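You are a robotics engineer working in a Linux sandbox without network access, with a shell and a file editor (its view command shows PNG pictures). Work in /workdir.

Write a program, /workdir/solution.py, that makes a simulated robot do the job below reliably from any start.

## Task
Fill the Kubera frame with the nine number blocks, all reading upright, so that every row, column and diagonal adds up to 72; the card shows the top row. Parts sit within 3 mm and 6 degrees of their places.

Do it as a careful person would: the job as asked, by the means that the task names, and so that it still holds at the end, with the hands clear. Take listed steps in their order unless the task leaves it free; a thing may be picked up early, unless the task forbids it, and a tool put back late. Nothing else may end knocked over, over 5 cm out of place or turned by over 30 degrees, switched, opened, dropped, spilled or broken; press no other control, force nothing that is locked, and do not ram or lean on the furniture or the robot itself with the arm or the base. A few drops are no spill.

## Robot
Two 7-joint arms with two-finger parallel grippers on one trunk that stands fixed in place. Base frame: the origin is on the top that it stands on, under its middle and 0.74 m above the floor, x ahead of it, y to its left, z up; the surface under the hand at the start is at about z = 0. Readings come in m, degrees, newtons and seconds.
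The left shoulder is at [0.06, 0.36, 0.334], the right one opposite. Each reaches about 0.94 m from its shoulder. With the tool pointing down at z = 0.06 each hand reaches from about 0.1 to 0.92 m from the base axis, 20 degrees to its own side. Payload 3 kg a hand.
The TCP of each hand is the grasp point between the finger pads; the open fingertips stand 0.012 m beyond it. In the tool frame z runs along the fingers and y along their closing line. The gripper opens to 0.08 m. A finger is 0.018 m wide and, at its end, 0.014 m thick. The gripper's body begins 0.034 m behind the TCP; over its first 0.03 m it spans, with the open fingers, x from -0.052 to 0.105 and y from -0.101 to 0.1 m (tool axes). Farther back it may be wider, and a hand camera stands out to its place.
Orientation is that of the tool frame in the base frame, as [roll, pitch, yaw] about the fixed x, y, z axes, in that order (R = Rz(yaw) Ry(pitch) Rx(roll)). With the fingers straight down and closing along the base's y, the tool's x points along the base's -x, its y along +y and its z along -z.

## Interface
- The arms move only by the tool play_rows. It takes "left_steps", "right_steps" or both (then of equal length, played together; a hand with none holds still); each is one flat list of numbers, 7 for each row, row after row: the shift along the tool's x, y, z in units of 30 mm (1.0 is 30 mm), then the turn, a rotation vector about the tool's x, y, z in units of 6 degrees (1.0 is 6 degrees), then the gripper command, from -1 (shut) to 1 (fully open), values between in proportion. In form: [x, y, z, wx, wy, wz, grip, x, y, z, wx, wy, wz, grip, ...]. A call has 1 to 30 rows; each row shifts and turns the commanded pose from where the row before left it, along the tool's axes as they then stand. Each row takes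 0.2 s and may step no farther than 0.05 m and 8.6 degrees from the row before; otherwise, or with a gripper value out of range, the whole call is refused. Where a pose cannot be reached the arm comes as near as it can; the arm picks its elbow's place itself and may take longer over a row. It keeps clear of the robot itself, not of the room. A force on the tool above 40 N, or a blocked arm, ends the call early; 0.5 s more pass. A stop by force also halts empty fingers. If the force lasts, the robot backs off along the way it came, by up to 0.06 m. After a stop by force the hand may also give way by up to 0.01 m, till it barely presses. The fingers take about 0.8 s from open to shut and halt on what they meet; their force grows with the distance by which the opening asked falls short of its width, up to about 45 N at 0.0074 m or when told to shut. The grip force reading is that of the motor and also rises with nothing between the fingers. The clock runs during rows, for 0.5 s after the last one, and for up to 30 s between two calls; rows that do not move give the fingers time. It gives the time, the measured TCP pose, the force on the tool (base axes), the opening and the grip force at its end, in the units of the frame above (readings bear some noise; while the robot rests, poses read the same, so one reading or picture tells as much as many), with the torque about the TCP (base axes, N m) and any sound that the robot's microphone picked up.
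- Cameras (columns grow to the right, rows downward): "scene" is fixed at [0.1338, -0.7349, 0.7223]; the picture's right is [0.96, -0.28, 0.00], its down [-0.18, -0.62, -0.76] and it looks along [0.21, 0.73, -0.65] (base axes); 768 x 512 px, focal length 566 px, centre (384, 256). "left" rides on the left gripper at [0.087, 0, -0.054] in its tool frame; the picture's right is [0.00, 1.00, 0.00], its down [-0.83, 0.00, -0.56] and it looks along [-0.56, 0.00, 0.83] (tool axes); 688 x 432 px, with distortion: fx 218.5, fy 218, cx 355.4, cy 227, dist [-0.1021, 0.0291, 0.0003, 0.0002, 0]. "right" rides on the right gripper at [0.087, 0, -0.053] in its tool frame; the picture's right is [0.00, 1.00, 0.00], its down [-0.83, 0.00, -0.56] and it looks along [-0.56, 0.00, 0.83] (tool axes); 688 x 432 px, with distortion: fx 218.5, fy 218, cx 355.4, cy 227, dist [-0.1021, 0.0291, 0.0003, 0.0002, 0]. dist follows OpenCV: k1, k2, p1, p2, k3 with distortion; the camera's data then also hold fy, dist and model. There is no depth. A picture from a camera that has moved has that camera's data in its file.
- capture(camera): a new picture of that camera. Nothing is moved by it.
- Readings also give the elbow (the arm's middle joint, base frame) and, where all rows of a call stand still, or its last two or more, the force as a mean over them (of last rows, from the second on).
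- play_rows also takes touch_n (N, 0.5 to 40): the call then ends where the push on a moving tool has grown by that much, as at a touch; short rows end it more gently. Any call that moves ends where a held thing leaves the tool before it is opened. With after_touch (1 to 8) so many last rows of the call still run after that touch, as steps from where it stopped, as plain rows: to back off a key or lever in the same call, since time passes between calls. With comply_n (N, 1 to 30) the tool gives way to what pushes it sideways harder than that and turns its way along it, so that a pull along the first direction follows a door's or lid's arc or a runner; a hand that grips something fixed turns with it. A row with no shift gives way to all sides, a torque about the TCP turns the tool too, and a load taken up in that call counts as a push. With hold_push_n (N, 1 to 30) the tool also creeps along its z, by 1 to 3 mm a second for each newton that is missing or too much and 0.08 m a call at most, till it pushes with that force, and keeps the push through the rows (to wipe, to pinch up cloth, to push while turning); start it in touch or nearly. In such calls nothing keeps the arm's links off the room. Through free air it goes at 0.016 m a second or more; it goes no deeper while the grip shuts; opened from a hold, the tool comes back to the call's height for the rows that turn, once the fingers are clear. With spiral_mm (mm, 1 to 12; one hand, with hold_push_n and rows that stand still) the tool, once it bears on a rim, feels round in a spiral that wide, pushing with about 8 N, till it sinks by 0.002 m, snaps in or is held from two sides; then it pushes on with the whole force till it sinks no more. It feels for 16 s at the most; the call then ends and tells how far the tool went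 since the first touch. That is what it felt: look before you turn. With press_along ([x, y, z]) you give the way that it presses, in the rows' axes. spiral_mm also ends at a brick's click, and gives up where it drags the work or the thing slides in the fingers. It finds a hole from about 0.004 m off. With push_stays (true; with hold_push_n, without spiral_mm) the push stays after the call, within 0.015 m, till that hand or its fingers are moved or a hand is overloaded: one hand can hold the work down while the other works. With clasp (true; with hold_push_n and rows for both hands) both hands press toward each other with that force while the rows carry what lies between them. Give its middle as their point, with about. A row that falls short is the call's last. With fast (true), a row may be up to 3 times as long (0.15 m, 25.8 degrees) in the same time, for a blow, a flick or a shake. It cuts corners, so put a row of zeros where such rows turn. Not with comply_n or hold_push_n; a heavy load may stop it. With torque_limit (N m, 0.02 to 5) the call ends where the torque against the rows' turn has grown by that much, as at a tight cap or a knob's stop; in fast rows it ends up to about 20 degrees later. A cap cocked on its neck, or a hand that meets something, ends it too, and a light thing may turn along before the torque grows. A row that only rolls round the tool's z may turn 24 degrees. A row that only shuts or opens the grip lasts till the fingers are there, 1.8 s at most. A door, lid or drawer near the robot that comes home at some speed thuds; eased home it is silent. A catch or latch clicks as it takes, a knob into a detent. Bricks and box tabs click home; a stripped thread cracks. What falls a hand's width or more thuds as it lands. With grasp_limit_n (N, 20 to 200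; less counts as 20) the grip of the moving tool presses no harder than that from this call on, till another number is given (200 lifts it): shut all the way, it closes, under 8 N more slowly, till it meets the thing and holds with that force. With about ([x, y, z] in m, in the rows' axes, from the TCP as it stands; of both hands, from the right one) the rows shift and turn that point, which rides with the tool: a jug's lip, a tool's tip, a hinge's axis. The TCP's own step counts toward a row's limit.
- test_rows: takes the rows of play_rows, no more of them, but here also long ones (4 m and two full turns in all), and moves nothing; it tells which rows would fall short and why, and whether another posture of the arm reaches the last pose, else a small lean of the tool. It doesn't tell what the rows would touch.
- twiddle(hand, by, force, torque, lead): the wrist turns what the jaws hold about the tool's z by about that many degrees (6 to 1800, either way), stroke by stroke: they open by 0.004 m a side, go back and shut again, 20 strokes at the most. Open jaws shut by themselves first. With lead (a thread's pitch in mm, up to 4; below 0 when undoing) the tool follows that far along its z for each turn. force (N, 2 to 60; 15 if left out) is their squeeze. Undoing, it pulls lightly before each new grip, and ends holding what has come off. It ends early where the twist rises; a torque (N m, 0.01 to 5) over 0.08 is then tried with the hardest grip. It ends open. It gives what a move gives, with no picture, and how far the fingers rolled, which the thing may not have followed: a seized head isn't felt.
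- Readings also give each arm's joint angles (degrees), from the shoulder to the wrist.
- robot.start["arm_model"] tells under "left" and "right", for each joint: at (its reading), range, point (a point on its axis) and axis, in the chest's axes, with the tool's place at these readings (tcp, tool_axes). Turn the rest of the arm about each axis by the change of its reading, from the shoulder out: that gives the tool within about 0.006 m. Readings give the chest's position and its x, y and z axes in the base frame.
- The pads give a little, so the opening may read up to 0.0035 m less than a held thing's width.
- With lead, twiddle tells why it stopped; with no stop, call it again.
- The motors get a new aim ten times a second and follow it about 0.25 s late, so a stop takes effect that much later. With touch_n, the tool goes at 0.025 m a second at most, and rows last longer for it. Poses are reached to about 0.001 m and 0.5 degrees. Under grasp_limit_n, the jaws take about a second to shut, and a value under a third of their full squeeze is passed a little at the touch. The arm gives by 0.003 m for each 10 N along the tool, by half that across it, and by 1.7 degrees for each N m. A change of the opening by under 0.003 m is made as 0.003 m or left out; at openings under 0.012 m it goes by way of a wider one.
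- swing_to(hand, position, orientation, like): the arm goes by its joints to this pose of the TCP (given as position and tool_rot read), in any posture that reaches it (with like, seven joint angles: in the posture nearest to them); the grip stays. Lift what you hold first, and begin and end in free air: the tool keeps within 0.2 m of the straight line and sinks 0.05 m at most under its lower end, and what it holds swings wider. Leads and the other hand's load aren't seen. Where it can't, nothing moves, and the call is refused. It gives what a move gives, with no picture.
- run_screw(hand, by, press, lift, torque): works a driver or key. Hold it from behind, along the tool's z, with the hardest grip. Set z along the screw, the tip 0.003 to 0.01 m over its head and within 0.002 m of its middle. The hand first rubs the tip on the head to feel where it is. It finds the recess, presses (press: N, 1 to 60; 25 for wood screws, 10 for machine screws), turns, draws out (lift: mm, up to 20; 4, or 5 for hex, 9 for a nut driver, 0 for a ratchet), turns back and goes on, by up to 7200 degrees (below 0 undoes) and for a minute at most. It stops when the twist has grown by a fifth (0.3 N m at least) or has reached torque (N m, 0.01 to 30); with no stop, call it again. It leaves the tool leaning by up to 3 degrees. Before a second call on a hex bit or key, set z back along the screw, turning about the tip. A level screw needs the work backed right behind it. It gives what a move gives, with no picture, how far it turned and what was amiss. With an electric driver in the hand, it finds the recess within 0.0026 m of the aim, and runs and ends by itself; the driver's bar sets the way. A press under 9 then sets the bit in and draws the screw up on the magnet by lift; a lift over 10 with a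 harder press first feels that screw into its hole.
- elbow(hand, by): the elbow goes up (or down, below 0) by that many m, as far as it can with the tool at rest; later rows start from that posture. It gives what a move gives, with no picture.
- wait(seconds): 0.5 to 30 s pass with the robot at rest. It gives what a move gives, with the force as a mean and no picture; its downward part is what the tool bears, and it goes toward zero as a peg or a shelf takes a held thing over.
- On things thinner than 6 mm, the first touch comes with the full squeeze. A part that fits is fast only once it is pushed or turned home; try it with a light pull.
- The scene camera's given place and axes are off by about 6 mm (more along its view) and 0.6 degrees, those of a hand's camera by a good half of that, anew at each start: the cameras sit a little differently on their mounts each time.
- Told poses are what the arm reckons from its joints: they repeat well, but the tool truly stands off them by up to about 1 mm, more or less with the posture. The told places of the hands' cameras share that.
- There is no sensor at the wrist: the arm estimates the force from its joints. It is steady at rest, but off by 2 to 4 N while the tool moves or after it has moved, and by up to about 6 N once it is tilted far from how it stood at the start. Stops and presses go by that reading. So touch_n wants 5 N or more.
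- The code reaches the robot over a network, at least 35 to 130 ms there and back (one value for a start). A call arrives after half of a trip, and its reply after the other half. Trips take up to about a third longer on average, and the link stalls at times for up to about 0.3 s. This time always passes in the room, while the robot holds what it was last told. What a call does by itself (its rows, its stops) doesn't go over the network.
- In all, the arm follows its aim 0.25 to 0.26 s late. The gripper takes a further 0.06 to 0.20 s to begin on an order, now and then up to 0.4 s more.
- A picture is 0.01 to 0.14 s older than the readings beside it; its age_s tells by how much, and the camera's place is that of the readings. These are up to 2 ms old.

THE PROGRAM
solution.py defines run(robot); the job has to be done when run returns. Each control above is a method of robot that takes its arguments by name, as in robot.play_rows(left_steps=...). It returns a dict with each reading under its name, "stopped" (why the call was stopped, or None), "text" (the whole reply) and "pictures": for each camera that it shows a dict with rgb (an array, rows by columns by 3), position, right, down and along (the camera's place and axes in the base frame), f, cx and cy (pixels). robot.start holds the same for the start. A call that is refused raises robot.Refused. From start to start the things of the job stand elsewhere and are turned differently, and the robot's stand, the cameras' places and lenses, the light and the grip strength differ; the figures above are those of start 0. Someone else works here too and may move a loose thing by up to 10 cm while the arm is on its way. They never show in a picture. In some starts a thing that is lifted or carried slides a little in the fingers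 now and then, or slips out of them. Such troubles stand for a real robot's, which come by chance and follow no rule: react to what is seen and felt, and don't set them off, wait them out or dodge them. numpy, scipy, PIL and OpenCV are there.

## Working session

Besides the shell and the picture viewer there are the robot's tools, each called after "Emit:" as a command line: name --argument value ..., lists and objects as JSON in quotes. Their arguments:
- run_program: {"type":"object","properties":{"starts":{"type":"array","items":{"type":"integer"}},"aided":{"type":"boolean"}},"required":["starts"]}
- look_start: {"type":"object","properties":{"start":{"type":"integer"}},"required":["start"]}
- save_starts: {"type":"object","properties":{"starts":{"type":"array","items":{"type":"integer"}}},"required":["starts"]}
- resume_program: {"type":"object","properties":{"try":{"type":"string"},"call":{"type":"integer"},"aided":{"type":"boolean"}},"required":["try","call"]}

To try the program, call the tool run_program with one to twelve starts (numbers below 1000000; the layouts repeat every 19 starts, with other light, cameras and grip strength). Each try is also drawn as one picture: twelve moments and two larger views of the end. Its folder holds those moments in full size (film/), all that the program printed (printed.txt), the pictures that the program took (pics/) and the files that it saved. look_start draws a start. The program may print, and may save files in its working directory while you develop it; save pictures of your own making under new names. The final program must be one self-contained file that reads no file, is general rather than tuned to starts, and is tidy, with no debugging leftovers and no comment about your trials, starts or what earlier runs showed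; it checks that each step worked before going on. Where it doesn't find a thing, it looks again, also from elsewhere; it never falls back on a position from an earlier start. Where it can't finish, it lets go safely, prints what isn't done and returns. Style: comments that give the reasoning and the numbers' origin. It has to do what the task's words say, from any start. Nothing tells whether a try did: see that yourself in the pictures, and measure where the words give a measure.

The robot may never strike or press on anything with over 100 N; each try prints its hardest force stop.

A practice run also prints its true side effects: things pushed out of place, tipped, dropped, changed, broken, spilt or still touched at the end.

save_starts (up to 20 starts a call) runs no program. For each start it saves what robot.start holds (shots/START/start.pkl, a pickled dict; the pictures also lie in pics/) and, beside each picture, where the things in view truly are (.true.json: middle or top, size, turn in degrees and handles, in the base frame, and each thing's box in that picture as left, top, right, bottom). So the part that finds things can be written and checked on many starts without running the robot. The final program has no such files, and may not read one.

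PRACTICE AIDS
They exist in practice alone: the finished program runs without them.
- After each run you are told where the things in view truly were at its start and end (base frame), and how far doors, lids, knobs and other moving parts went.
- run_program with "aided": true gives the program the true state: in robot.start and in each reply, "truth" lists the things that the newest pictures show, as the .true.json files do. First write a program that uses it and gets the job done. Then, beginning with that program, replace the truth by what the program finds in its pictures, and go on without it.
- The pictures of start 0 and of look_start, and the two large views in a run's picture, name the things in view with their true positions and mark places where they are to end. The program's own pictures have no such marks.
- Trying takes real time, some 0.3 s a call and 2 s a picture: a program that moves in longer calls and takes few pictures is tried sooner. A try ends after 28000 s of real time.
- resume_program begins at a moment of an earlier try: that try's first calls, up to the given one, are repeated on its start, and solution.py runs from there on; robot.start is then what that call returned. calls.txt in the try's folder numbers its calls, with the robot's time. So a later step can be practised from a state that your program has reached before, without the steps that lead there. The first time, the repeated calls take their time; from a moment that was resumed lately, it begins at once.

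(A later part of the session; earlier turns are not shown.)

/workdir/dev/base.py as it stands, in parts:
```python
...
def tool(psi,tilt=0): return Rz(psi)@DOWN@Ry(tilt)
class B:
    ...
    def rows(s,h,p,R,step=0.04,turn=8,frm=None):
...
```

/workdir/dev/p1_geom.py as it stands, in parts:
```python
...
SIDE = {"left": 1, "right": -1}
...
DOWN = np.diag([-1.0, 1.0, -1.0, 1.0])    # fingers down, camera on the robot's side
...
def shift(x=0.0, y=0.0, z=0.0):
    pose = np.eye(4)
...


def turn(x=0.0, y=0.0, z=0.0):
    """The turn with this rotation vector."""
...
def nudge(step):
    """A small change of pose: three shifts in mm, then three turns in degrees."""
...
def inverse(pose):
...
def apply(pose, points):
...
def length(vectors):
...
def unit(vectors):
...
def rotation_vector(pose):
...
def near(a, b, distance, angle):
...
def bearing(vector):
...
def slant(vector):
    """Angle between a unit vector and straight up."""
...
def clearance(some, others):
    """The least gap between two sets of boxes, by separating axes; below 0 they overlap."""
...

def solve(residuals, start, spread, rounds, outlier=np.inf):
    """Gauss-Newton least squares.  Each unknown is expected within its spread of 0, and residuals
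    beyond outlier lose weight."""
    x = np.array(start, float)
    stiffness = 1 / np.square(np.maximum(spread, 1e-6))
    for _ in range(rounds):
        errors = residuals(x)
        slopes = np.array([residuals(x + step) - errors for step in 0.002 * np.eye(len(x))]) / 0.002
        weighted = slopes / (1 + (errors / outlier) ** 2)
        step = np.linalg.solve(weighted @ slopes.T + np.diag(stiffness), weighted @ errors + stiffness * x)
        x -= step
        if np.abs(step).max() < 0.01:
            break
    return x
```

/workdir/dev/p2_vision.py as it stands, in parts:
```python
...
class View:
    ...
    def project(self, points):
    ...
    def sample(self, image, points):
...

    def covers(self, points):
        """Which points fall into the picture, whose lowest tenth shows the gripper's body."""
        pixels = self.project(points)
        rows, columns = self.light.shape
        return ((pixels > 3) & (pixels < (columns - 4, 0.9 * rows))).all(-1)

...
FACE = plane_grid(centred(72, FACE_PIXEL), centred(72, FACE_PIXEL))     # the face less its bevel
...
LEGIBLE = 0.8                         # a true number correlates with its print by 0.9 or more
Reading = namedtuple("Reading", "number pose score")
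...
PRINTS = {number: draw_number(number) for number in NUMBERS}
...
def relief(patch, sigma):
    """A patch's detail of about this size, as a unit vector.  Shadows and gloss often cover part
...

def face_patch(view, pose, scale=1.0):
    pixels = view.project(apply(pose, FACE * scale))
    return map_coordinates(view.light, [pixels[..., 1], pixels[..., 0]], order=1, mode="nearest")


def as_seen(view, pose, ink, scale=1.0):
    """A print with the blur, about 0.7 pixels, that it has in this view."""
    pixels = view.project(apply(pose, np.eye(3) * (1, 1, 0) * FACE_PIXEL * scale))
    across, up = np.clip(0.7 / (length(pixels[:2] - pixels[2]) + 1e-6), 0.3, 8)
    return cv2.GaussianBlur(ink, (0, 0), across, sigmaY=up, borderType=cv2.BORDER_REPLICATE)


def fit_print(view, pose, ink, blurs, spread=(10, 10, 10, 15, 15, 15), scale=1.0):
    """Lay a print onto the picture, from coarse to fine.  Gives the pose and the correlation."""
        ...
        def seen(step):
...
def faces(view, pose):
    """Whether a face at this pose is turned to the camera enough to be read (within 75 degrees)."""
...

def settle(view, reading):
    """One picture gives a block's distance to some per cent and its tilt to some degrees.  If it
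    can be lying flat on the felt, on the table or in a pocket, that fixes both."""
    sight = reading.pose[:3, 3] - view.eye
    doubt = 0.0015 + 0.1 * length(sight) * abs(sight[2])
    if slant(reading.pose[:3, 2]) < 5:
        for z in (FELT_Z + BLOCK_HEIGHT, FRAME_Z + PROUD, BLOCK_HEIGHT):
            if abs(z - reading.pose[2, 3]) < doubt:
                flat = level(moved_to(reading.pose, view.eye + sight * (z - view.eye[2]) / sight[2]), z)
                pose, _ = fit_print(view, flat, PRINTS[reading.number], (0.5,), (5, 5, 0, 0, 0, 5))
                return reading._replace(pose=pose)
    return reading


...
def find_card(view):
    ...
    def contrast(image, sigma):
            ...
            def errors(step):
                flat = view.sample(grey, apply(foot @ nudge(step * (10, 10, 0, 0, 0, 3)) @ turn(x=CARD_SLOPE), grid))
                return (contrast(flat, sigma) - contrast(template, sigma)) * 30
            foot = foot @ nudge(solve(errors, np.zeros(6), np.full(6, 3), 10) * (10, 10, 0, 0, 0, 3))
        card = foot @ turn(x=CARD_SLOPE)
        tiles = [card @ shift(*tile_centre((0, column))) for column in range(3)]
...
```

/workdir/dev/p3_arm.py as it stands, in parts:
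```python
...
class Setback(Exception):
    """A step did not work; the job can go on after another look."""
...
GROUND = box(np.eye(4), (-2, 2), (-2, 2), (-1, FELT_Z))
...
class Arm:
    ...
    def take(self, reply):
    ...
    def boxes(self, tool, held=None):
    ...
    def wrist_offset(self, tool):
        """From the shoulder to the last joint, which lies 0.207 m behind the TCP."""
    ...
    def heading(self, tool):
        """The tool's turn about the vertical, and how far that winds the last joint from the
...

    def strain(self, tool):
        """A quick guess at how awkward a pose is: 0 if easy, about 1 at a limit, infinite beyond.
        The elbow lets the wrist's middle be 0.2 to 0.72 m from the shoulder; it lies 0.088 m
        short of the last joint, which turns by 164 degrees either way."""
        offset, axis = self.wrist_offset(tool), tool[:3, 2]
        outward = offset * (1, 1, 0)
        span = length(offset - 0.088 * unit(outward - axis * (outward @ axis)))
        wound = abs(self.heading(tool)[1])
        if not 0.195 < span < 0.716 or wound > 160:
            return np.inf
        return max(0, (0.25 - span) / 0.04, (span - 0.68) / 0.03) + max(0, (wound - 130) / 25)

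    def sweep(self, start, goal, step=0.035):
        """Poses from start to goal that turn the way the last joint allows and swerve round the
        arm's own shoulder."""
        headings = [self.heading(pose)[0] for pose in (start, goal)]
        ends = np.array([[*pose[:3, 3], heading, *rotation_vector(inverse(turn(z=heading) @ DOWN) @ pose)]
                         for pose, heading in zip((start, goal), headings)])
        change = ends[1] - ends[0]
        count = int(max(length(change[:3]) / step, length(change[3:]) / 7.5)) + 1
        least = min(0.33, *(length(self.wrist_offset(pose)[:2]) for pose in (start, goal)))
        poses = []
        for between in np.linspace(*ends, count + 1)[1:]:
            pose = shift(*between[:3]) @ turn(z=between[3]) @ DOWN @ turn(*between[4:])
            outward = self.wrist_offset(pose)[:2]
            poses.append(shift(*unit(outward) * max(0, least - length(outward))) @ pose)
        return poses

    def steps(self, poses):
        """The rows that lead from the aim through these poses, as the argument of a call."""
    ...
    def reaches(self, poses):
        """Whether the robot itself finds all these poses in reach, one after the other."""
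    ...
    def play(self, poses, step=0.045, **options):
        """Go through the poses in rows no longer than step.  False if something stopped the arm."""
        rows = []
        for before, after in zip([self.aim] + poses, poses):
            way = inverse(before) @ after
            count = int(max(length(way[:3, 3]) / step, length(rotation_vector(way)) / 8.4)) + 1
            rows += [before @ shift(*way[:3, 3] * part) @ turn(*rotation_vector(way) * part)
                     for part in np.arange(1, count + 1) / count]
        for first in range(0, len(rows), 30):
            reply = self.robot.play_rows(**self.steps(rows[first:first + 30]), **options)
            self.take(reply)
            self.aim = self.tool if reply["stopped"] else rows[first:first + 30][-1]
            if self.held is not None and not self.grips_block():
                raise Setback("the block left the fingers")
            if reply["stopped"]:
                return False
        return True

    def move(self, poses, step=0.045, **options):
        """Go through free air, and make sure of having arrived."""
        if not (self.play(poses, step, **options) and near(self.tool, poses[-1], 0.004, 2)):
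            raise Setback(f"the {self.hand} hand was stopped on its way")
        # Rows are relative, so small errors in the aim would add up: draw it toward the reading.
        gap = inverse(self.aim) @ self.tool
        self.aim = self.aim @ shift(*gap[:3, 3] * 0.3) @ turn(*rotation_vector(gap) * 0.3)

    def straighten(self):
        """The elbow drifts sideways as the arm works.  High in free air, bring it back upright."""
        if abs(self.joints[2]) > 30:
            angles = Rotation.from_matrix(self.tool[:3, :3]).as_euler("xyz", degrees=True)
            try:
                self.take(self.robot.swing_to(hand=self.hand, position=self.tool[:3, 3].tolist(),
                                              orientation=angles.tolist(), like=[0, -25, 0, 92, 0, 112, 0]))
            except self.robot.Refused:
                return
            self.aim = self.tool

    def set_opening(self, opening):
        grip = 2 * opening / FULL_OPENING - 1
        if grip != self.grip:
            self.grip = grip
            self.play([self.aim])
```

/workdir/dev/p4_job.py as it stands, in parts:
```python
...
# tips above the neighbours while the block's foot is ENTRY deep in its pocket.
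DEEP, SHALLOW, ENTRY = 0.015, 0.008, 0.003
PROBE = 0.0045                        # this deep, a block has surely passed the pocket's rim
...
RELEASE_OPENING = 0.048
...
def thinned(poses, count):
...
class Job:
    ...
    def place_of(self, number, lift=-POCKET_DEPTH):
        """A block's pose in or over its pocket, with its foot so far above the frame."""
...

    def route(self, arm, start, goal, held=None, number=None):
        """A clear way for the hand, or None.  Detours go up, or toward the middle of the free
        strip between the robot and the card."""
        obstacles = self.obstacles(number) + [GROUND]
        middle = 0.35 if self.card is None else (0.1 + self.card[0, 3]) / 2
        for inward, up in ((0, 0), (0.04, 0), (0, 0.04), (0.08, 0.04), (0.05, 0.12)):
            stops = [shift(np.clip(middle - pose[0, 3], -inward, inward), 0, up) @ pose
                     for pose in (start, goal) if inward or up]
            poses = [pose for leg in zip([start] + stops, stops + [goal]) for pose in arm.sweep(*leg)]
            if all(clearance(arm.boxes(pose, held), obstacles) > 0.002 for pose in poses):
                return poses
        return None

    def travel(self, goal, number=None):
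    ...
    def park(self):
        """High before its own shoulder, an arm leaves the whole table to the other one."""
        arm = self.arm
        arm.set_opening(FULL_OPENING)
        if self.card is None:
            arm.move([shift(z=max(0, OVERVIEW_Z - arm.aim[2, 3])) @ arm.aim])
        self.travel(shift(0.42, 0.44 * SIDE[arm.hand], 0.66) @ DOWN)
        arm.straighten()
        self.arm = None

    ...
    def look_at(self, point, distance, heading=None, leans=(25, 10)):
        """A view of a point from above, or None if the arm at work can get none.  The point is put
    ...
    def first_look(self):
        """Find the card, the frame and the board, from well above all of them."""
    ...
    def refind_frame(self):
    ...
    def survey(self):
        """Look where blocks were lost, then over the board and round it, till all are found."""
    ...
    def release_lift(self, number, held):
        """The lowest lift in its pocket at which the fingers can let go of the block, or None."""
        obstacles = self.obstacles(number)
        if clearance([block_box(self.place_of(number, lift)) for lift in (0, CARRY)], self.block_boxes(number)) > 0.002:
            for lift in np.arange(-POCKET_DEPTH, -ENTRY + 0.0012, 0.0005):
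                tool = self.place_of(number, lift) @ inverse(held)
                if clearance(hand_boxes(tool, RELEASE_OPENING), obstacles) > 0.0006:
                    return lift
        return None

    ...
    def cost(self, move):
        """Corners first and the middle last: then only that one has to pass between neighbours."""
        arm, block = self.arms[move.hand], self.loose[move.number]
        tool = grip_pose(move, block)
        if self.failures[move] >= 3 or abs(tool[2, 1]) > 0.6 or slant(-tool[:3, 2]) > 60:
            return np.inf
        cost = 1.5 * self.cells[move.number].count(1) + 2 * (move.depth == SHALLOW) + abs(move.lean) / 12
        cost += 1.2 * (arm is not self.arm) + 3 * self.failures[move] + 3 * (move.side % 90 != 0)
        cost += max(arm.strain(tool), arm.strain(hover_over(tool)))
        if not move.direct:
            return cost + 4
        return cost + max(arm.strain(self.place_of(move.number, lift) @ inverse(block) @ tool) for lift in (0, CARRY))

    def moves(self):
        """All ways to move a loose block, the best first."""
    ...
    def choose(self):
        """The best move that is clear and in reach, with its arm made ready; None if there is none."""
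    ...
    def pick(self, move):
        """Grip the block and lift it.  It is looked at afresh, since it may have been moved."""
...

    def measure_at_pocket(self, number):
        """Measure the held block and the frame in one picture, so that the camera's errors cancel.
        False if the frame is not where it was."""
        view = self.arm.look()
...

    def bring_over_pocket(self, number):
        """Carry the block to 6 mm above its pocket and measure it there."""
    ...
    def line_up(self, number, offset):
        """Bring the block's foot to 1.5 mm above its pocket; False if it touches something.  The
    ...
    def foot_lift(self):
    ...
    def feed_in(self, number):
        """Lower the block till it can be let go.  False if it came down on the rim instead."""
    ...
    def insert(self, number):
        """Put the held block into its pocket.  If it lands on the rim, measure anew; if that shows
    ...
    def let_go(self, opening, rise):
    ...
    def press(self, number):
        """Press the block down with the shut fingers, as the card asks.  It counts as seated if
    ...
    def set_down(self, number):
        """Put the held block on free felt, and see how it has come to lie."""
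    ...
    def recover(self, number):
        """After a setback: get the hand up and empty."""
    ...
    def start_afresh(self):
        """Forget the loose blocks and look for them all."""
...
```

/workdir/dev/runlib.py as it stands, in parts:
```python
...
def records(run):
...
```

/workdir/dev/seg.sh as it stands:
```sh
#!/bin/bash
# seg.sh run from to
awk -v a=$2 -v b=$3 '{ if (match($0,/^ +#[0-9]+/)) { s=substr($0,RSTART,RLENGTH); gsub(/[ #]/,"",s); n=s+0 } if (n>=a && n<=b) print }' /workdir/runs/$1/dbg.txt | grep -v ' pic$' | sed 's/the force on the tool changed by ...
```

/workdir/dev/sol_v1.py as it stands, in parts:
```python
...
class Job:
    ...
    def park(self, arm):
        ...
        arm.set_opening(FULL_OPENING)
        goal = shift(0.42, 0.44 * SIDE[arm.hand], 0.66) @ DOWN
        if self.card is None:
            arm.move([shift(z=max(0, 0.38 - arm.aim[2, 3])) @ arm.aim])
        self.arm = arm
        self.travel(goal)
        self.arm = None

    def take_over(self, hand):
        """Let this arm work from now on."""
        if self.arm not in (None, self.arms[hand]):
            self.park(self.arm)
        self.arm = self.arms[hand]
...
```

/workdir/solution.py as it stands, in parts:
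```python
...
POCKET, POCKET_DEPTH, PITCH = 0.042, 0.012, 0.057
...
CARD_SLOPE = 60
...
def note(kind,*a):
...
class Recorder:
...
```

```bash
cd /workdir; cat > dev/ed.py <<'E'
class F:
    def __init__(s,p): s.p='/workdir/dev/'+p; s.s=open(s.p).read()
    def rep(s,a,b,cnt=1):
        assert a in s.s,a
        s.s=s.s.replace(a,b) if cnt==0 else s.s.replace(a,b,cnt)
    def between(s,a,b,new):
        i=s.s.index(a); j=s.s.index(b,i) if b else len(s.s); s.s=s.s[:i]+new+s.s[j:]
    def __enter__(s): return s
    def __exit__(s,t,*a):
        if t is None: open(s.p,'w').write(s.s)
E
cd dev; python3 - <<'E'
from ed import F
with F('p2_vision.py') as f:
    f.rep('''    def covers(self''','''    def light_at(self, points):
        """Slower than sample, but smooth enough to take slopes from."""
        pixels = self.project(points)
        return map_coordinates(self.light, [pixels[..., 1], pixels[..., 0]], order=1, mode="nearest")

    def covers(self''')
    f.between('def face_patch','def as_seen','''def face_patch(view, pose, scale=1.0):
    return view.light_at(apply(pose, FACE * scale))


''')
    f.rep('''                flat = view.sample(grey, apply(foot @ nudge(step * (10, 10, 0, 0, 0, 3)) @ turn(x=CARD_SLOPE), grid))
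                return (contrast(flat, sigma) - contrast(template, sigma)) * 30
            foot = foot @ nudge(solve(errors, np.zeros(6), np.full(6, 3), 10) * (10, 10, 0, 0, 0, 3))
''','''                flat = view.light_at(apply(foot @ nudge(step) @ turn(x=CARD_SLOPE), grid))
                return (contrast(np.sqrt(flat), sigma) - contrast(template, sigma)) * 30
            foot = foot @ nudge(solve(errors, np.zeros(6), (30, 30, 0, 0, 0, 9), 10, probe=0.3))
''')
    f.rep('''def settle(''','''def read_held(view, held, number):
    """The pose of a gripped block, or None.  It may have slid down since it was last seen."""
    def likeness(pose):
        return abs(relief(face_patch(view, pose), 2) @ relief(as_seen(view, pose, PRINTS[number]), 2))
    guesses = [view.tool @ shift(z=slide) @ held for slide in np.arange(-0.008, 0.015, 0.001)]
    for guess in sorted(guesses, key=likeness, reverse=True)[:3]:
        pose, score = fit_print(view, guess, PRINTS[number], (2, 1, 0.6))
        if score > LEGIBLE and faces(view, pose):
            return pose
    return None


def settle(''')
with F('p1_geom.py') as f:
    f.rep("outlier=np.inf):","outlier=np.inf, probe=0.002):"); f.rep("in 0.002 * np.eye(len(x))]) / 0.002","in probe * np.eye(len(x))]) / probe")
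    f.rep('''    beyond outlier lose weight."""''','''    beyond outlier lose weight.  Slopes are taken over a step of probe."""''')
with F('p3_arm.py') as f:
    f.between('    def strain','    def sweep','''    def strain(self, tool):
        """A quick guess at how awkward a pose is: 0 if easy, about 1 at a limit, infinite beyond.
        By the arm's model, upper arm and forearm are 0.327 and 0.393 m long and the wrist's middle
        lies 0.088 m short of the last joint, which turns by 164 degrees either way."""
        offset, axis = self.wrist_offset(tool), tool[:3, 2]
        outward = unit(offset * (1, 1, 0))
        wrist = offset - 0.088 * unit(outward - axis * (outward @ axis))
        span, wound = length(wrist), abs(self.heading(tool)[1])
        if not 0.195 < span < 0.716 or wound > 160:
            return np.inf
        # With the tool in line with the forearm's axis (12 degrees off its line) the wrist flips.
        forearm = slant(unit(wrist)) + np.degrees(np.arccos((span**2 + 0.393**2 - 0.327**2) / (2 * span * 0.393)))
        bend = 90 - bearing((axis @ outward, axis[2])) - forearm - 12
        return (max(0, (0.23 - span) / 0.03, (span - 0.68) / 0.03) + max(0, (wound - 130) / 25)
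                + max(0, (15 - bend) / 8))

''')
    f.rep("least = min(0.33,","least = min(0.42,")
    f.between('        if not (self.play(poses, step, **options) and near','    def straighten','''        if not (self.play(poses, step, **options) and near(self.tool, poses[-1], 0.012, 3)):
            raise Setback(f"the {self.hand} hand was stopped on its way")
        # Rows are relative, so errors in the aim would add up: draw it toward the reading.  A gap
        # of under a millimetre is mostly the joints sticking, and counts only in part.
        gap = inverse(self.aim) @ self.tool
        share = np.clip(length(gap[:3, 3]) / 0.002, 0.3, 1)
        self.aim = self.aim @ shift(*gap[:3, 3] * share) @ turn(*rotation_vector(gap) * 0.3)

    def twisted(self):
        """Whether shoulder or wrist has drifted far from the upright posture."""
        return abs(self.joints[2]) > 120 or abs(self.joints[4]) > 100

    def rise(self, z):
        """Poses that swing the whole arm up about its shoulder, which any posture allows."""
        axis, poses = unit(np.cross(self.wrist_offset(self.aim), (0, 0, 1))), [self.aim]
        while poses[-1][2, 3] < z and len(poses) < 30:
            poses.append(shift(*self.shoulder) @ turn(*3 * axis) @ shift(*-self.shoulder) @ poses[-1])
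        return poses

''')
    f.between('    def straighten','    def set_opening','''    def swing(self, goal):
        """High in free air, go by the joints to a pose, in the upright posture if that can be done."""
        angles = Rotation.from_matrix(goal[:3, :3]).as_euler("xyz", degrees=True)
        try:
            self.take(self.robot.swing_to(hand=self.hand, position=goal[:3, 3].tolist(),
                                          orientation=angles.tolist(), like=[0, -25, 0, 92, 0, 112, 0]))
        except self.robot.Refused:
            return
        self.aim = self.tool

''')
with F('p4_job.py') as f:
    f.rep("DEEP, SHALLOW, ENTRY = 0.015, 0.008, 0.003","DEEP, SHALLOW, ENTRY = 0.015, 0.0075, 0.0015")
    f.rep("np.arange(-POCKET_DEPTH, -ENTRY + 0.0012, 0.0005)","np.linspace(-POCKET_DEPTH, -ENTRY, 22)")
    f.rep("cost = 1.5 * self.cells","cost = 12 * self.cells"); f.rep("2 * (move.depth == SHALLOW)","4 * (move.depth == SHALLOW)")
    f.rep('''        self.travel(shift(0.42, 0.44 * SIDE[arm.hand], 0.66) @ DOWN)
        arm.straighten()
''','''        goal = shift(0.42, 0.44 * SIDE[arm.hand], 0.66) @ DOWN
        poses = self.route(arm, arm.aim, goal)
        if not (poses and arm.reaches(thinned(poses, 20)) and arm.play(poses)):
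            poses = arm.rise(0.55)
            if not self.clear(arm, poses):
                raise Setback(f"the {arm.hand} arm has no clear way up")
            arm.move(poses)
        if abs(arm.joints[2]) > 30 or arm.twisted() or not near(arm.tool, goal, 0.02, 5):
            arm.swing(goal)
        self.travel(goal)
''')
    f.rep('''    def route(self''','''    def clear(self, arm, poses, held=None, number=None):
        obstacles = self.obstacles(number) + [GROUND]
        return all(clearance(arm.boxes(pose, held), obstacles) > 0.002 for pose in poses)

    def route(self''')
    f.rep('''        obstacles = self.obstacles(number) + [GROUND]
        middle = 0.35''','''        middle = 0.35''')
    f.rep("if all(clearance(arm.boxes(pose, held), obstacles) > 0.002 for pose in poses):","if self.clear(arm, poses, held, number):")
    f.between('''        arm = self.arm
        for slide in''','    def measure_at_pocket','''        pose = read_held(view, self.arm.held, number)
        if pose is not None:
            note('held', self, view, Reading(number, pose, 1))  #DBG
            self.arm.held = inverse(view.tool) @ pose
        return pose is not None

''')
with F('p3_arm.py') as f:
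    f.rep('''            self.aim = self.tool if reply["stopped"] else rows[first:first + 30][-1]
''','''            ended_early = reply["stopped"] or "out of reach" in reply["text"]
            self.aim = self.tool if ended_early else rows[first:first + 30][-1]
''')
    f.rep('''            if reply["stopped"]:
''','''            if ended_early:
''')
E
cd ..; dev/seg.sh 009_start15 50 58 | grep -v blocks; bash dev/build.sh; python3 - <<'E'
import sys; sys.path.insert(0,'/workdir/dev')
from runlib import *
print([(r[4]['stopped'],r[4]['text'][:400]) for r in records('/workdir/runs/009_start17') if r[0]=='call' and r[1]==223])
E
cat >> solution.py <<'E'

def run(robot):
    robot=Recorder(robot); job=Job(robot); job.first_look(); job.start_afresh()
    rng=np.random.default_rng(int(robot.start['left_position'][0]*1e4))
    for i in range(3):
      try:
        move=job.choose(); note('MOVE',move); job.pick(move); arm=job.arm
        if not move.direct: job.set_down(move.number); continue
        job.bring_over_pocket(move.number); a=rng.uniform(0,6.3); off=np.array([np.cos(a),np.sin(a)])*(.001+.0004*i); note('offset',off*1e3)
        job.line_up(move.number,off)
        if not job.feed_in(move.number):
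            r=robot.play_rows(**arm.steps([arm.aim]),hold_push_n=8,spiral_mm=2.5,press_along=(-arm.aim[2,:3]).tolist()); arm.take(r); arm.aim=arm.tool
            job.measure_at_pocket(move.number); note('after spiral',job.foot_lift()*1e3,r['stopped'])
        job.let_go(RELEASE_OPENING,.032); job.press(move.number)
      except Setback as e: note('SETBACK',e); job.recover(move.number); job.survey()
    todo=list(job.loose); dropped={}
    for n in todo:
      try:
        mv=[m for m in job.moves() if m.number==n and not m.direct and m.side%90==0 and m.depth==DEEP]; mv.sort(key=lambda m:(m.hand!=job.arm.hand,-m.lean))
        orig=job.moves; job.moves=lambda:mv; move=job.choose(); job.moves=orig
        if not move: continue
        note('MOVE',move); job.pick(move); arm=job.arm
        for _ in range(60):
            p=apply(job.frame,(rng.uniform(-.14,.14),rng.uniform(-.08,.08),0)); T=shift(*p[:2],.125)@turn(z=rng.uniform(-180,180))@DOWN@turn(y=rng.uniform(-40,0))
            poses=job.route(arm,shift(z=.04)@arm.aim,T,arm.held) if arm.strain(T)<1 else None
            if poses and arm.reaches(thinned(poses,15)): break
        arm.move(poses); arm.held=None; arm.set_opening(.08); arm.move([shift(z=.04)@arm.aim]); dropped[n]=p
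      except Setback as e: note('SETBACK',e); job.recover(n)
    job.note_blocks=None; job.loose={}; job.refind_frame()
    for n in dropped:
        c=np.array(_S['truth'][n]['centre']); spot=np.r_[c[:2]+rng.uniform(-.04,.04,2),.03]; arm=job.arm
        middle=bearing(spot-arm.shoulder)-45*SIDE[arm.hand]; calls=[]
        for ch in (100,0,-100):
            try:
                if job.look_at(spot,.22,middle+ch,(0,10,25)): calls.append(_S['n'])
            except Setback as e: note('SETBACK',e)
        _pk.dump(('tumble',n,spot,calls,job.frame,{k:job.place_of(k) for k in job.seated},_S['truth'][n]),_REC); _REC.flush()
E
```

```text
#50  l t 85.400 [0.3194, 0.1477, 0.0909] 0.058 [-0.7, -1.1, -1.1] [-6, -2, 47, 168, 5, 13, 24]
#52  l t 88.900 [0.3194, 0.1477, 0.0909] 0.049 [-0.8, -1.2, -1.3] [-6, -2, 47, 168, 5, 13, 24]
#53  l t 92.000 [0.3189, 0.1478, 0.0357] 0.049 [-1.1, 1.1, 1.5] [9, 15, 18, 161, -49, 6, 65]
#54  l t 93.700 [0.3189, 0.1478, 0.0356] 0.040 [-1.2, 1.0, 1.6] [9, 15, 18, 161, -49, 6, 65]
held 21 0.9283726 [0.71 0.02 -3.62] change [0.71 0.02 -0.62] [-0.22 0.08 -0.46]
#56  l t 95.200 [0.3189, 0.1482, 0.094] 0.040 [-0.6, 0.8, -0.6] [-13, -3, 56, 168, 11, 14, 21]
SETBACK there is no clear way
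#57  l t 96.300 [0.319, 0.1476, 0.1239] 0.040 [-1.3, 0.5, -1.1] [-4, -13, 50, 167, 26, 23, 11]
[(None, 't: 356.0\nleft_position: [0.3681, 0.1261, 0.2224]\nleft_tool_rot: [-179.9, 21.7, 179.8]\nleft_wrist_force: [1.2, -0.2, 0.9]\nleft_torque: [-0.2, 0.13, -0.24]\nleft_opening: 0.08\nleft_finger_force: 0.1\nleft_joint angles: [75.6, 0.5, -23.6, 137.1, 147.9, -32.7, -102.4]\nleft_elbow: [0.111, 0.2919, 0.6491]\nleft hand out of reach, approached as far as the arm can: row 5 (row 5: joint 6 at its end (1 is at t')]
```

Emit:
run_program --starts '[100,102,124,38]' --aided true

```text
start 100: the program ran to its end; ended at 385 s after 232 calls; force stops 0; side effects: none; picture: runs/010_start100/film.png
truly, at the start (base frame, m): kubera frame middle [0.335, 0.015, 0.021], turned -90.0 degrees; red number block middle [0.342, -0.149, 0.024], turned 64.0 degrees; white number block middle [0.274, -0.143, 0.024], turned -19.0 degrees; green number block middle [0.427, -0.135, 0.024], turned 91.0 degrees; blue number block middle [0.455, 0.224, 0.024], turned -167.0 degrees; yellow number block middle [0.367, -0.27, 0.02], turned -176.0 degrees; purple number block middle [0.365, 0.233, 0.024], turned -21.0 degrees; orange number block middle [0.454, -0.203, 0.024], turned -158.0 degrees; black number block middle [0.274, 0.274, 0.024], turned -52.0 degrees; pink number block middle [0.328, 0.144, 0.024], turned -78.0 degrees; number square card middle [0.593, 0.098, 0.133], turned -90.0 degrees; grey felt board middle [0.335, 0.015, 0.005], turned -90.0 degrees
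truly, at the end (base frame, m): kubera frame middle [0.335, 0.02, 0.021], turned -90.0 degrees; red number block middle [0.38, 0.077, 0.036], turned -90.0 degrees; white number block middle [0.306, -0.22, 0.024], turned 117.0 degrees; green number block middle [0.38, -0.037, 0.036], turned -90.0 degrees; blue number block middle [0.382, 0.022, 0.048], turned 0.0 degrees; yellow number block middle [0.037, 0.181, 0.021], turned 122.0 degrees; purple number block middle [0.337, -0.132, 0.024], turned 109.0 degrees; orange number block middle [0.266, 0.077, 0.036], turned -90.0 degrees; black number block middle [0.321, -0.023, 0.048], turned 7.0 degrees; pink number block middle [0.295, -0.157, 0.03], turned -92.0 degrees; grey felt board middle [0.335, 0.015, 0.005], turned -90.0 degrees; number square card middle [0.593, 0.098, 0.133], turned -90.0 degrees

start 102: the program ran to its end; ended at 300 s after 203 calls; force stops 0; side effects: none; picture: runs/010_start102/film.png
truly, at the start (base frame, m): kubera frame middle [0.285, -0.085, 0.021], turned -90.0 degrees; red number block middle [0.285, -0.307, 0.024], turned -6.0 degrees; white number block middle [0.203, 0.104, 0.024], turned 176.0 degrees; green number block middle [0.401, -0.26, 0.024], turned -32.0 degrees; blue number block middle [0.367, 0.137, 0.024], turned 82.0 degrees; yellow number block middle [0.402, -0.366, 0.021], turned 166.0 degrees; purple number block middle [0.266, 0.081, 0.024], turned 65.0 degrees; orange number block middle [0.31, -0.24, 0.024], turned -35.0 degrees; black number block middle [0.298, 0.181, 0.024], turned 42.0 degrees; pink number block middle [0.369, 0.06, 0.024], turned -102.0 degrees; number square card middle [0.56, -0.064, 0.133],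 turned -92.0 degrees
truly, at the end (base frame, m): kubera frame middle [0.285, -0.085, 0.021], turned -90.0 degrees; red number block middle [0.33, -0.028, 0.036], turned -90.0 degrees; white number block middle [0.272, -0.026, 0.047], turned -172.0 degrees; green number block middle [0.288, -0.096, 0.048], turned -129.0 degrees; blue number block middle [0.446, 0.006, 0.021], turned 152.0 degrees; yellow number block middle [0.282, -0.156, 0.048], turned 87.0 degrees; purple number block middle [0.33, 0.054, 0.024], turned 63.0 degrees; orange number block middle [0.216, -0.027, 0.036], turned -90.0 degrees; black number block middle [0.298, 0.181, 0.024], turned 42.0 degrees; pink number block middle [0.216, -0.141, 0.036], turned -90.0 degrees; grey felt board middle [0.285, -0.085, 0.005], turned -90.0 degrees; number square card middle [0.56, -0.064, 0.133], turned -92.0 degrees

start 124: the program crashed; ended at 39 s after 21 calls; force stops 0; side effects: none; picture: runs/010_start124/film.png
truly, at the start (base frame, m): kubera frame middle [0.335, -0.085, 0.021], turned -90.0 degrees; red number block middle [0.321, -0.25, 0.024], turned -161.0 degrees; white number block middle [0.188, 0.099, 0.02], turned -166.0 degrees; green number block middle [0.458, -0.231, 0.024], turned -102.0 degrees; blue number block middle [0.385, 0.143, 0.024], turned -70.0 degrees; yellow number block middle [0.286, -0.376, 0.02], turned 42.0 degrees; purple number block middle [0.337, 0.06, 0.024], turned -170.0 degrees; orange number block middle [0.439, -0.315, 0.024], turned 15.0 degrees; black number block middle [0.264, 0.183, 0.024], turned -84.0 degrees; pink number block middle [0.419, 0.06, 0.024], turned -102.0 degrees; number square card middle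 [0.612, -0.038, 0.133], turned -89.0 degrees; grey felt board middle [0.335, -0.085, 0.005], turned -90.0 degrees; door lever middle [0.772, 0.762, 0.281], turned to -0.0 degrees (shut 0.0, open 40.0)
truly, at the end (base frame, m): kubera frame middle [0.335, -0.085, 0.021], turned -90.0 degrees; red number block middle [0.321, -0.25, 0.024], turned -161.0 degrees; white number block middle [0.188, 0.099, 0.02], turned -166.0 degrees; green number block middle [0.458, -0.231, 0.024], turned -102.0 degrees; blue number block middle [0.385, 0.143, 0.024], turned -70.0 degrees; yellow number block middle [0.286, -0.376, 0.02], turned 42.0 degrees; purple number block middle [0.337, 0.06, 0.024], turned -170.0 degrees; orange number block middle [0.439, -0.315, 0.024], turned 15.0 degrees; black number block middle [0.264, 0.183, 0.024], turned -84.0 degrees; pink number block middle [0.419, 0.06, 0.024], turned -102.0 degrees; grey felt board middle [0.335, -0.085, 0.005], turned -90.0 degrees; number square card middle [0.612, -0.038, 0.133], turned -89.0 degrees
truly, parts that move: door lever turns from 0 (shut) to 40 (open) degrees: -0 at the start, -0 to -0 on the way, -0 at the end
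Traceback (most recent call last):
  File "solution.py", line 1505, in run
    robot=Recorder(robot); job=Job(robot); job.first_look(); job.start_afresh()
                                           ~~~~~~~~~~~~~~^^
  File "solution.py", line 1037, in first_look
    raise Setback("the card's top row or the frame on its board was not found")
<run_path>.Setback: the card's top row or the frame on its board was not found

start 38: the program ran to its end; ended at 359 s after 239 calls; force stops 0; side effects: none; picture: runs/010_start38/film.png
truly, at the start (base frame, m): kubera frame middle [0.335, -0.085, 0.021], turned -90.0 degrees; red number block middle [0.359, -0.294, 0.024], turned -24.0 degrees; white number block middle [0.429, 0.206, 0.02], turned 47.0 degrees; green number block middle [0.457, -0.229, 0.024], turned -143.0 degrees; blue number block middle [0.417, 0.137, 0.024], turned 82.0 degrees; yellow number block middle [0.339, -0.371, 0.021], turned 30.0 degrees; purple number block middle [0.354, 0.09, 0.024], turned -160.0 degrees; orange number block middle [0.371, -0.223, 0.024], turned 48.0 degrees; pink number block middle [0.419, 0.06, 0.024], turned -102.0 degrees; number square card middle [0.605, -0.083, 0.133], turned -88.0 degrees; grey felt board middle [0.335, -0.085, 0.005], turned -90.0 degrees
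truly, at the end (base frame, m): kubera frame middle [0.334, -0.085, 0.021], turned -90.0 degrees; red number block middle [0.38, -0.028, 0.036], turned -90.0 degrees; white number block middle [0.378, 0.07, 0.024], turned -53.0 degrees; green number block middle [0.324, -0.06, 0.054], turned 97.0 degrees; blue number block middle [0.28, 0.064, 0.03], turned -80.0 degrees; yellow number block middle [0.368, -0.034, 0.072], turned 30.0 degrees; purple number block middle [0.324, 0.093, 0.03], turned -138.0 degrees; orange number block middle [0.265, -0.029, 0.036], turned -90.0 degrees; black number block middle [0.393, -0.11, 0.054], turned 26.0 degrees; pink number block middle [0.266, -0.142, 0.036], turned -90.0 degrees; grey felt board middle [0.335, -0.085, 0.005], turned -90.0 degrees; number square card middle [0.605, -0.083, 0.133], turned -88.0 degrees
```

```bash
cd /workdir && wc -l dev/p*.py && cat dev/build.sh && cat dev/p0_head.py | cut -c1-200 && cat dev/p1_geom.py
```

```text
   73 dev/p0_head.py
  170 dev/p1_geom.py
  400 dev/p2_vision.py
  169 dev/p3_arm.py
  639 dev/p4_job.py
   19 dev/post.py
 1470 total
#!/bin/bash
# build.sh [final]
cd /workdir
cat dev/p[0-9]*.py > dev/all.py
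grep -v '#DBG' dev/all.py > dev/sol.py
if [ "$1" = final ]; then cp dev/sol.py solution.py; else cat dev/all.py dev/dbg.py > solution.py; fi
python3 -c "import ast;ast.parse(open('solution.py').read())"
"""Fill the Kubera frame with the nine number blocks.

The hand cameras find the frame, read the card and read the blocks.  Each block is then gripped,
measured in the fingers against its pocket, fed in by touch and pressed down.  A block that no
single grip can bring to its pocket is first set down on the felt and gripped anew.

Poses are 4 x 4 matrices in the base frame, lengths are in metres and angles in degrees.  The pose
of a block, the frame or the card lies on its printed face: x to the reader's right, y up the print,
z out of the face.
"""
import itertools
from collections import Counter, namedtuple

import cv2
import numpy as np
from scipy.ndimage import gaussian_filter1d, map_coordinates
from scipy.spatial.transform import Rotation

# ---------------------------------------------------------------------------------------------
# The things of the job, as measured in calibrated close-up pictures and by touch
# ---------------------------------------------------------------------------------------------
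TOTAL = 72
NUMBERS = range(20, 29)
FELT_Z = 0.009                        # top of the felt board; the table is at 0
BLOCK, BLOCK_HEIGHT = 0.041, 0.030
FRAME_Z = FELT_Z + 0.024              # top of the frame; its origin is over the middle pocket
POCKET, POCKET_DEPTH, PITCH = 0.042, 0.012, 0.057
PROUD = BLOCK_HEIGHT - POCKET_DEPTH   # how far a seated block stands out of the frame
CELLS = list(itertools.product(range(3), range(3)))     # (row, column), row 0 next to the label
# Rectangles are (centre x, centre y, width, height).
BOARD = (0, 0, 0.54, 0.26)
FRAME_OUTLINE = (0, 0.012, 0.184, 0.208)
FRAME_LABEL = (0, 0.0982, 0.110, 0.022)
# The card's origin is where the middle line of its face would meet the table.
CARD_SLOPE = 60
CARD_SHEET = (0, 0.156, 0.420, 0.298)
CARD_PANEL = (-0.0835, 0.136, 0.218, 0.238)
CARD_TILE, CARD_PITCH, CARD_MIDDLE_TILE = 0.064, 0.0695, (-0.0835, 0.126)
CARD_PRINT_SCALE = 1.59               # the card's numbers against those on the blocks

# Outlines of a block's second digit, in 0.1 mm from the middle of the face; "/" begins a hole.
# The first digit stands DIGIT_STEP to the left, and the line runs below both.
DIGIT_STEP = 156
UNDERLINE = "-110,-117 110,-117 110,-140 -110,-140"
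DIGITS = {
    0: "80,127 49,123 29,107 16,83 10,41 12,-4 22,-41 42,-63 71,-72 104,-67 125,-51 139,-20 "
       "144,20 142,64 130,100 109,120 / 75,96 88,94 97,86 104,65 105,9 100,-23 93,-36 80,-42 "
       "66,-40 54,-29 49,8 49,53 53,77 60,91",
    1: "66,124 19,94 18,71 24,67 60,89 65,84 65,-35 61,-40 21,-41 17,-47 17,-66 24,-69 147,-70 "
       "150,-61 148,-40 109,-40 104,-35 103,120 98,125",
    2: "39,118 20,101 12,81 12,71 47,69 59,92 77,96 91,93 100,83 102,63 90,44 38,-2 20,-23 9,-42 "
       "8,-66 13,-69 140,-70 143,-64 143,-44 140,-39 62,-39 56,-35 62,-24 114,18 134,42 142,70 "
       "136,98 120,115 98,124 67,126",
    3: "66,129 45,124 28,114 15,98 9,80 14,75 41,73 46,75 55,92 66,98 83,98 95,91 101,77 98,59 "
       "85,48 56,44 55,22 59,15 85,13 98,7 106,-6 105,-24 93,-37 74,-40 56,-34 42,-12 11,-15 "
       "6,-22 15,-44 31,-60 52,-69 80,-72 103,-68 122,-61 134,-50 142,-36 146,-17 143,2 134,17 "
       "109,31 136,54 141,82 133,104 118,119 94,128",
    4: "88,123 81,119 3,0 2,-25 8,-29 85,-29 89,-35 89,-61 93,-69 119,-69 126,-65 127,-32 "
       "151,-28 152,-8 148,-2 130,-1 126,4 126,119 121,123 / 90,78 89,2 84,-2 39,-1 38,5 83,74",
    5: "134,126 27,125 20,123 14,20 20,17 49,18 68,29 87,29 101,20 109,1 106,-23 96,-35 80,-41 "
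       "59,-37 43,-17 11,-21 10,-28 17,-45 35,-62 60,-70 94,-70 121,-59 139,-40 147,-17 147,9 "
       "142,27 131,44 116,54 100,60 77,60 55,52 52,56 55,97 132,97 136,101 137,114",
    6: "76,128 48,121 26,100 12,66 8,17 15,-25 28,-49 41,-60 58,-69 85,-72 111,-66 132,-51 "
       "143,-28 146,1 138,31 116,51 86,56 67,52 51,41 46,44 52,74 60,88 72,96 90,96 107,78 "
       "140,84 132,104 119,118 101,126 / 79,27 95,22 103,12 107,-2 106,-17 100,-31 90,-39 79,-41 "
       "68,-38 58,-31 50,-12 50,6 55,15 63,23",
    7: "138,123 16,124 11,120 11,98 15,93 99,93 104,89 70,36 51,-3 40,-41 39,-64 43,-69 72,-70 "
       "78,-67 82,-30 96,14 142,95 143,118",
    8: "82,129 52,127 33,118 18,104 11,81 17,53 40,34 18,20 10,3 7,-16 11,-36 19,-49 36,-63 "
       "68,-71 103,-68 125,-58 140,-40 146,-17 145,-1 138,17 113,36 131,50 138,64 140,82 136,99 "
       "129,111 112,123 / 66,21 88,20 102,10 106,-8 105,-22 101,-33 90,-42 68,-43 56,-37 50,-28 "
       "47,-16 48,2 54,13 / 64,101 86,101 100,89 100,62 87,48 63,49 52,63 51,88",
}

# ---------------------------------------------------------------------------------------------
# The robot, from its data sheet
# ---------------------------------------------------------------------------------------------
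HANDS = ("left", "right")
SIDE = {"left": 1, "right": -1}
FULL_OPENING = 0.08
FINGERTIP = 0.012                     # beyond the TCP
DOWN = np.diag([-1.0, 1.0, -1.0, 1.0])    # fingers down, camera on the robot's side


# ---------------------------------------------------------------------------------------------
# Poses and boxes
# ---------------------------------------------------------------------------------------------
def shift(x=0.0, y=0.0, z=0.0):
    pose = np.eye(4)
    pose[:3, 3] = x, y, z
    return pose


def turn(x=0.0, y=0.0, z=0.0):
    """The turn with this rotation vector."""
    pose = np.eye(4)
    pose[:3, :3] = cv2.Rodrigues(np.radians([x, y, z]))[0]
    return pose


def nudge(step):
    """A small change of pose: three shifts in mm, then three turns in degrees."""
    return shift(*np.multiply(step[:3], 0.001)) @ turn(*step[3:6])


def inverse(pose):
    return np.linalg.inv(pose)


def apply(pose, points):
    return np.asarray(points) @ pose[:3, :3].T + pose[:3, 3]


def moved_to(pose, position):
    return shift(*(position - pose[:3, 3])) @ pose


def length(vectors):
    return np.linalg.norm(vectors, axis=-1)


def unit(vectors):
    return vectors / np.maximum(length(vectors), 1e-12)[..., None]


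def rotation_vector(pose):
    return Rotation.from_matrix(pose[:3, :3]).as_rotvec(degrees=True)


def near(a, b, distance, angle):
    between = inverse(a) @ b
    return length(between[:3, 3]) <= distance and length(rotation_vector(between)) <= angle


def wrap(angle):
    return (angle + 180) % 360 - 180


def bearing(vector):
    return np.degrees(np.arctan2(vector[1], vector[0]))


def slant(vector):
    """Angle between a unit vector and straight up."""
    return np.degrees(np.arccos(np.clip(vector[2], -1, 1)))


def level(pose, z):
    """The same place and heading, but lying flat at height z."""
    return shift(*pose[:2, 3], z) @ turn(z=bearing(pose[:3, 0]))


def plane_grid(xs, ys):
    x, y = np.meshgrid(xs, ys)
    return np.stack([x, y, np.zeros_like(x)], -1)


def centred(count, step):
    return (np.arange(count) - (count - 1) / 2) * step


def pocket_centre(cell):
    return (cell[1] - 1) * PITCH, (1 - cell[0]) * PITCH


def tile_centre(cell):
    return (CARD_MIDDLE_TILE[0] + (cell[1] - 1) * CARD_PITCH,
            CARD_MIDDLE_TILE[1] + (1 - cell[0]) * CARD_PITCH)


Box = namedtuple("Box", "pose half")


def box(pose, xs, ys, zs):
    """The box that spans these ranges in the axes of pose."""
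    spans = np.array([xs, ys, zs], float)
    return Box(pose @ shift(*spans.mean(1)), np.abs(spans[:, 1] - spans[:, 0]) / 2)


def block_box(pose):
    return box(pose, (-BLOCK / 2, BLOCK / 2), (-BLOCK / 2, BLOCK / 2), (-BLOCK_HEIGHT, 0))


def breadth(held):
    """How wide a block is along the closing line, given its pose in the tool's axes."""
    return np.abs(held[1, :3]) @ (BLOCK, BLOCK, BLOCK_HEIGHT)


def frame_box(pose):
    _, y, width, height = FRAME_OUTLINE
    return box(pose, (-width / 2, width / 2), (y - height / 2, y + height / 2), (FELT_Z - FRAME_Z, 0))


def card_box(pose):
    """The card and the stand behind it, with 10 mm to spare: a touch could topple it."""
    _, y, width, height = CARD_SHEET
    return box(pose, (-width / 2 - 0.01, width / 2 + 0.01), (-0.05, y + height / 2 + 0.01), (-0.18, 0.01))


def finger_boxes(tool, opening):
    """A finger is 14.5 mm thick at its tip and thickens in steps to 27 mm at its root."""
    steps = ((0.0155, 0.008, FINGERTIP), (0.018, 0.002, 0.008), (0.021, -0.007, 0.002),
             (0.027, -0.034, -0.007))
    return [box(tool, (-0.01, 0.01), (side * opening / 2, side * (opening / 2 + thick)), (back, front))
            for side in (-1, 1) for thick, back, front in steps]


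def hand_boxes(tool, opening):
    return finger_boxes(tool, opening) + [
        box(tool, (-0.04, 0.04), (-0.105, 0.105), (-0.11, -0.033)),      # the gripper's body
        box(tool, (-0.053, 0.107), (-0.025, 0.025), (-0.12, -0.033)),    # the camera on its rod
        box(tool, (-0.075, 0.075), (-0.075, 0.075), (-0.30, -0.11))]     # the wrist


def clearance(some, others):
    """The least gap between two sets of boxes, by separating axes; below 0 they overlap."""
    if not some or not others:
        return np.inf
    a, b = np.broadcast_arrays(np.array([one.pose for one in some])[:, None],
                               np.array([one.pose for one in others])[None])
    axes_a, axes_b = a[..., :3, :3].swapaxes(2, 3), b[..., :3, :3].swapaxes(2, 3)
    crossed = np.cross(axes_a[:, :, :, None], axes_b[:, :, None]).reshape(*a.shape[:2], 9, 3)
    axes = np.concatenate([axes_a, axes_b, unit(crossed + 1e-9)], 2)
    apart = np.abs(np.einsum("nmkc,nmc->nmk", axes, b[..., :3, 3] - a[..., :3, 3]))
    apart -= np.einsum("nmkj,nj->nmk", np.abs(axes @ a[..., :3, :3]), [one.half for one in some])
    apart -= np.einsum("nmkj,mj->nmk", np.abs(axes @ b[..., :3, :3]), [one.half for one in others])
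    return apart.max(2).min()


def solve(residuals, start, spread, rounds, outlier=np.inf, probe=0.002):
    """Gauss-Newton least squares.  Each unknown is expected within its spread of 0, and residuals
    beyond outlier lose weight.  Slopes are taken over a step of probe."""
    x = np.array(start, float)
    stiffness = 1 / np.square(np.maximum(spread, 1e-6))
    for _ in range(rounds):
        errors = residuals(x)
        slopes = np.array([residuals(x + step) - errors for step in probe * np.eye(len(x))]) / probe
        weighted = slopes / (1 + (errors / outlier) ** 2)
        step = np.linalg.solve(weighted @ slopes.T + np.diag(stiffness), weighted @ errors + stiffness * x)
        x -= step
        if np.abs(step).max() < 0.01:
            break
    return x
```

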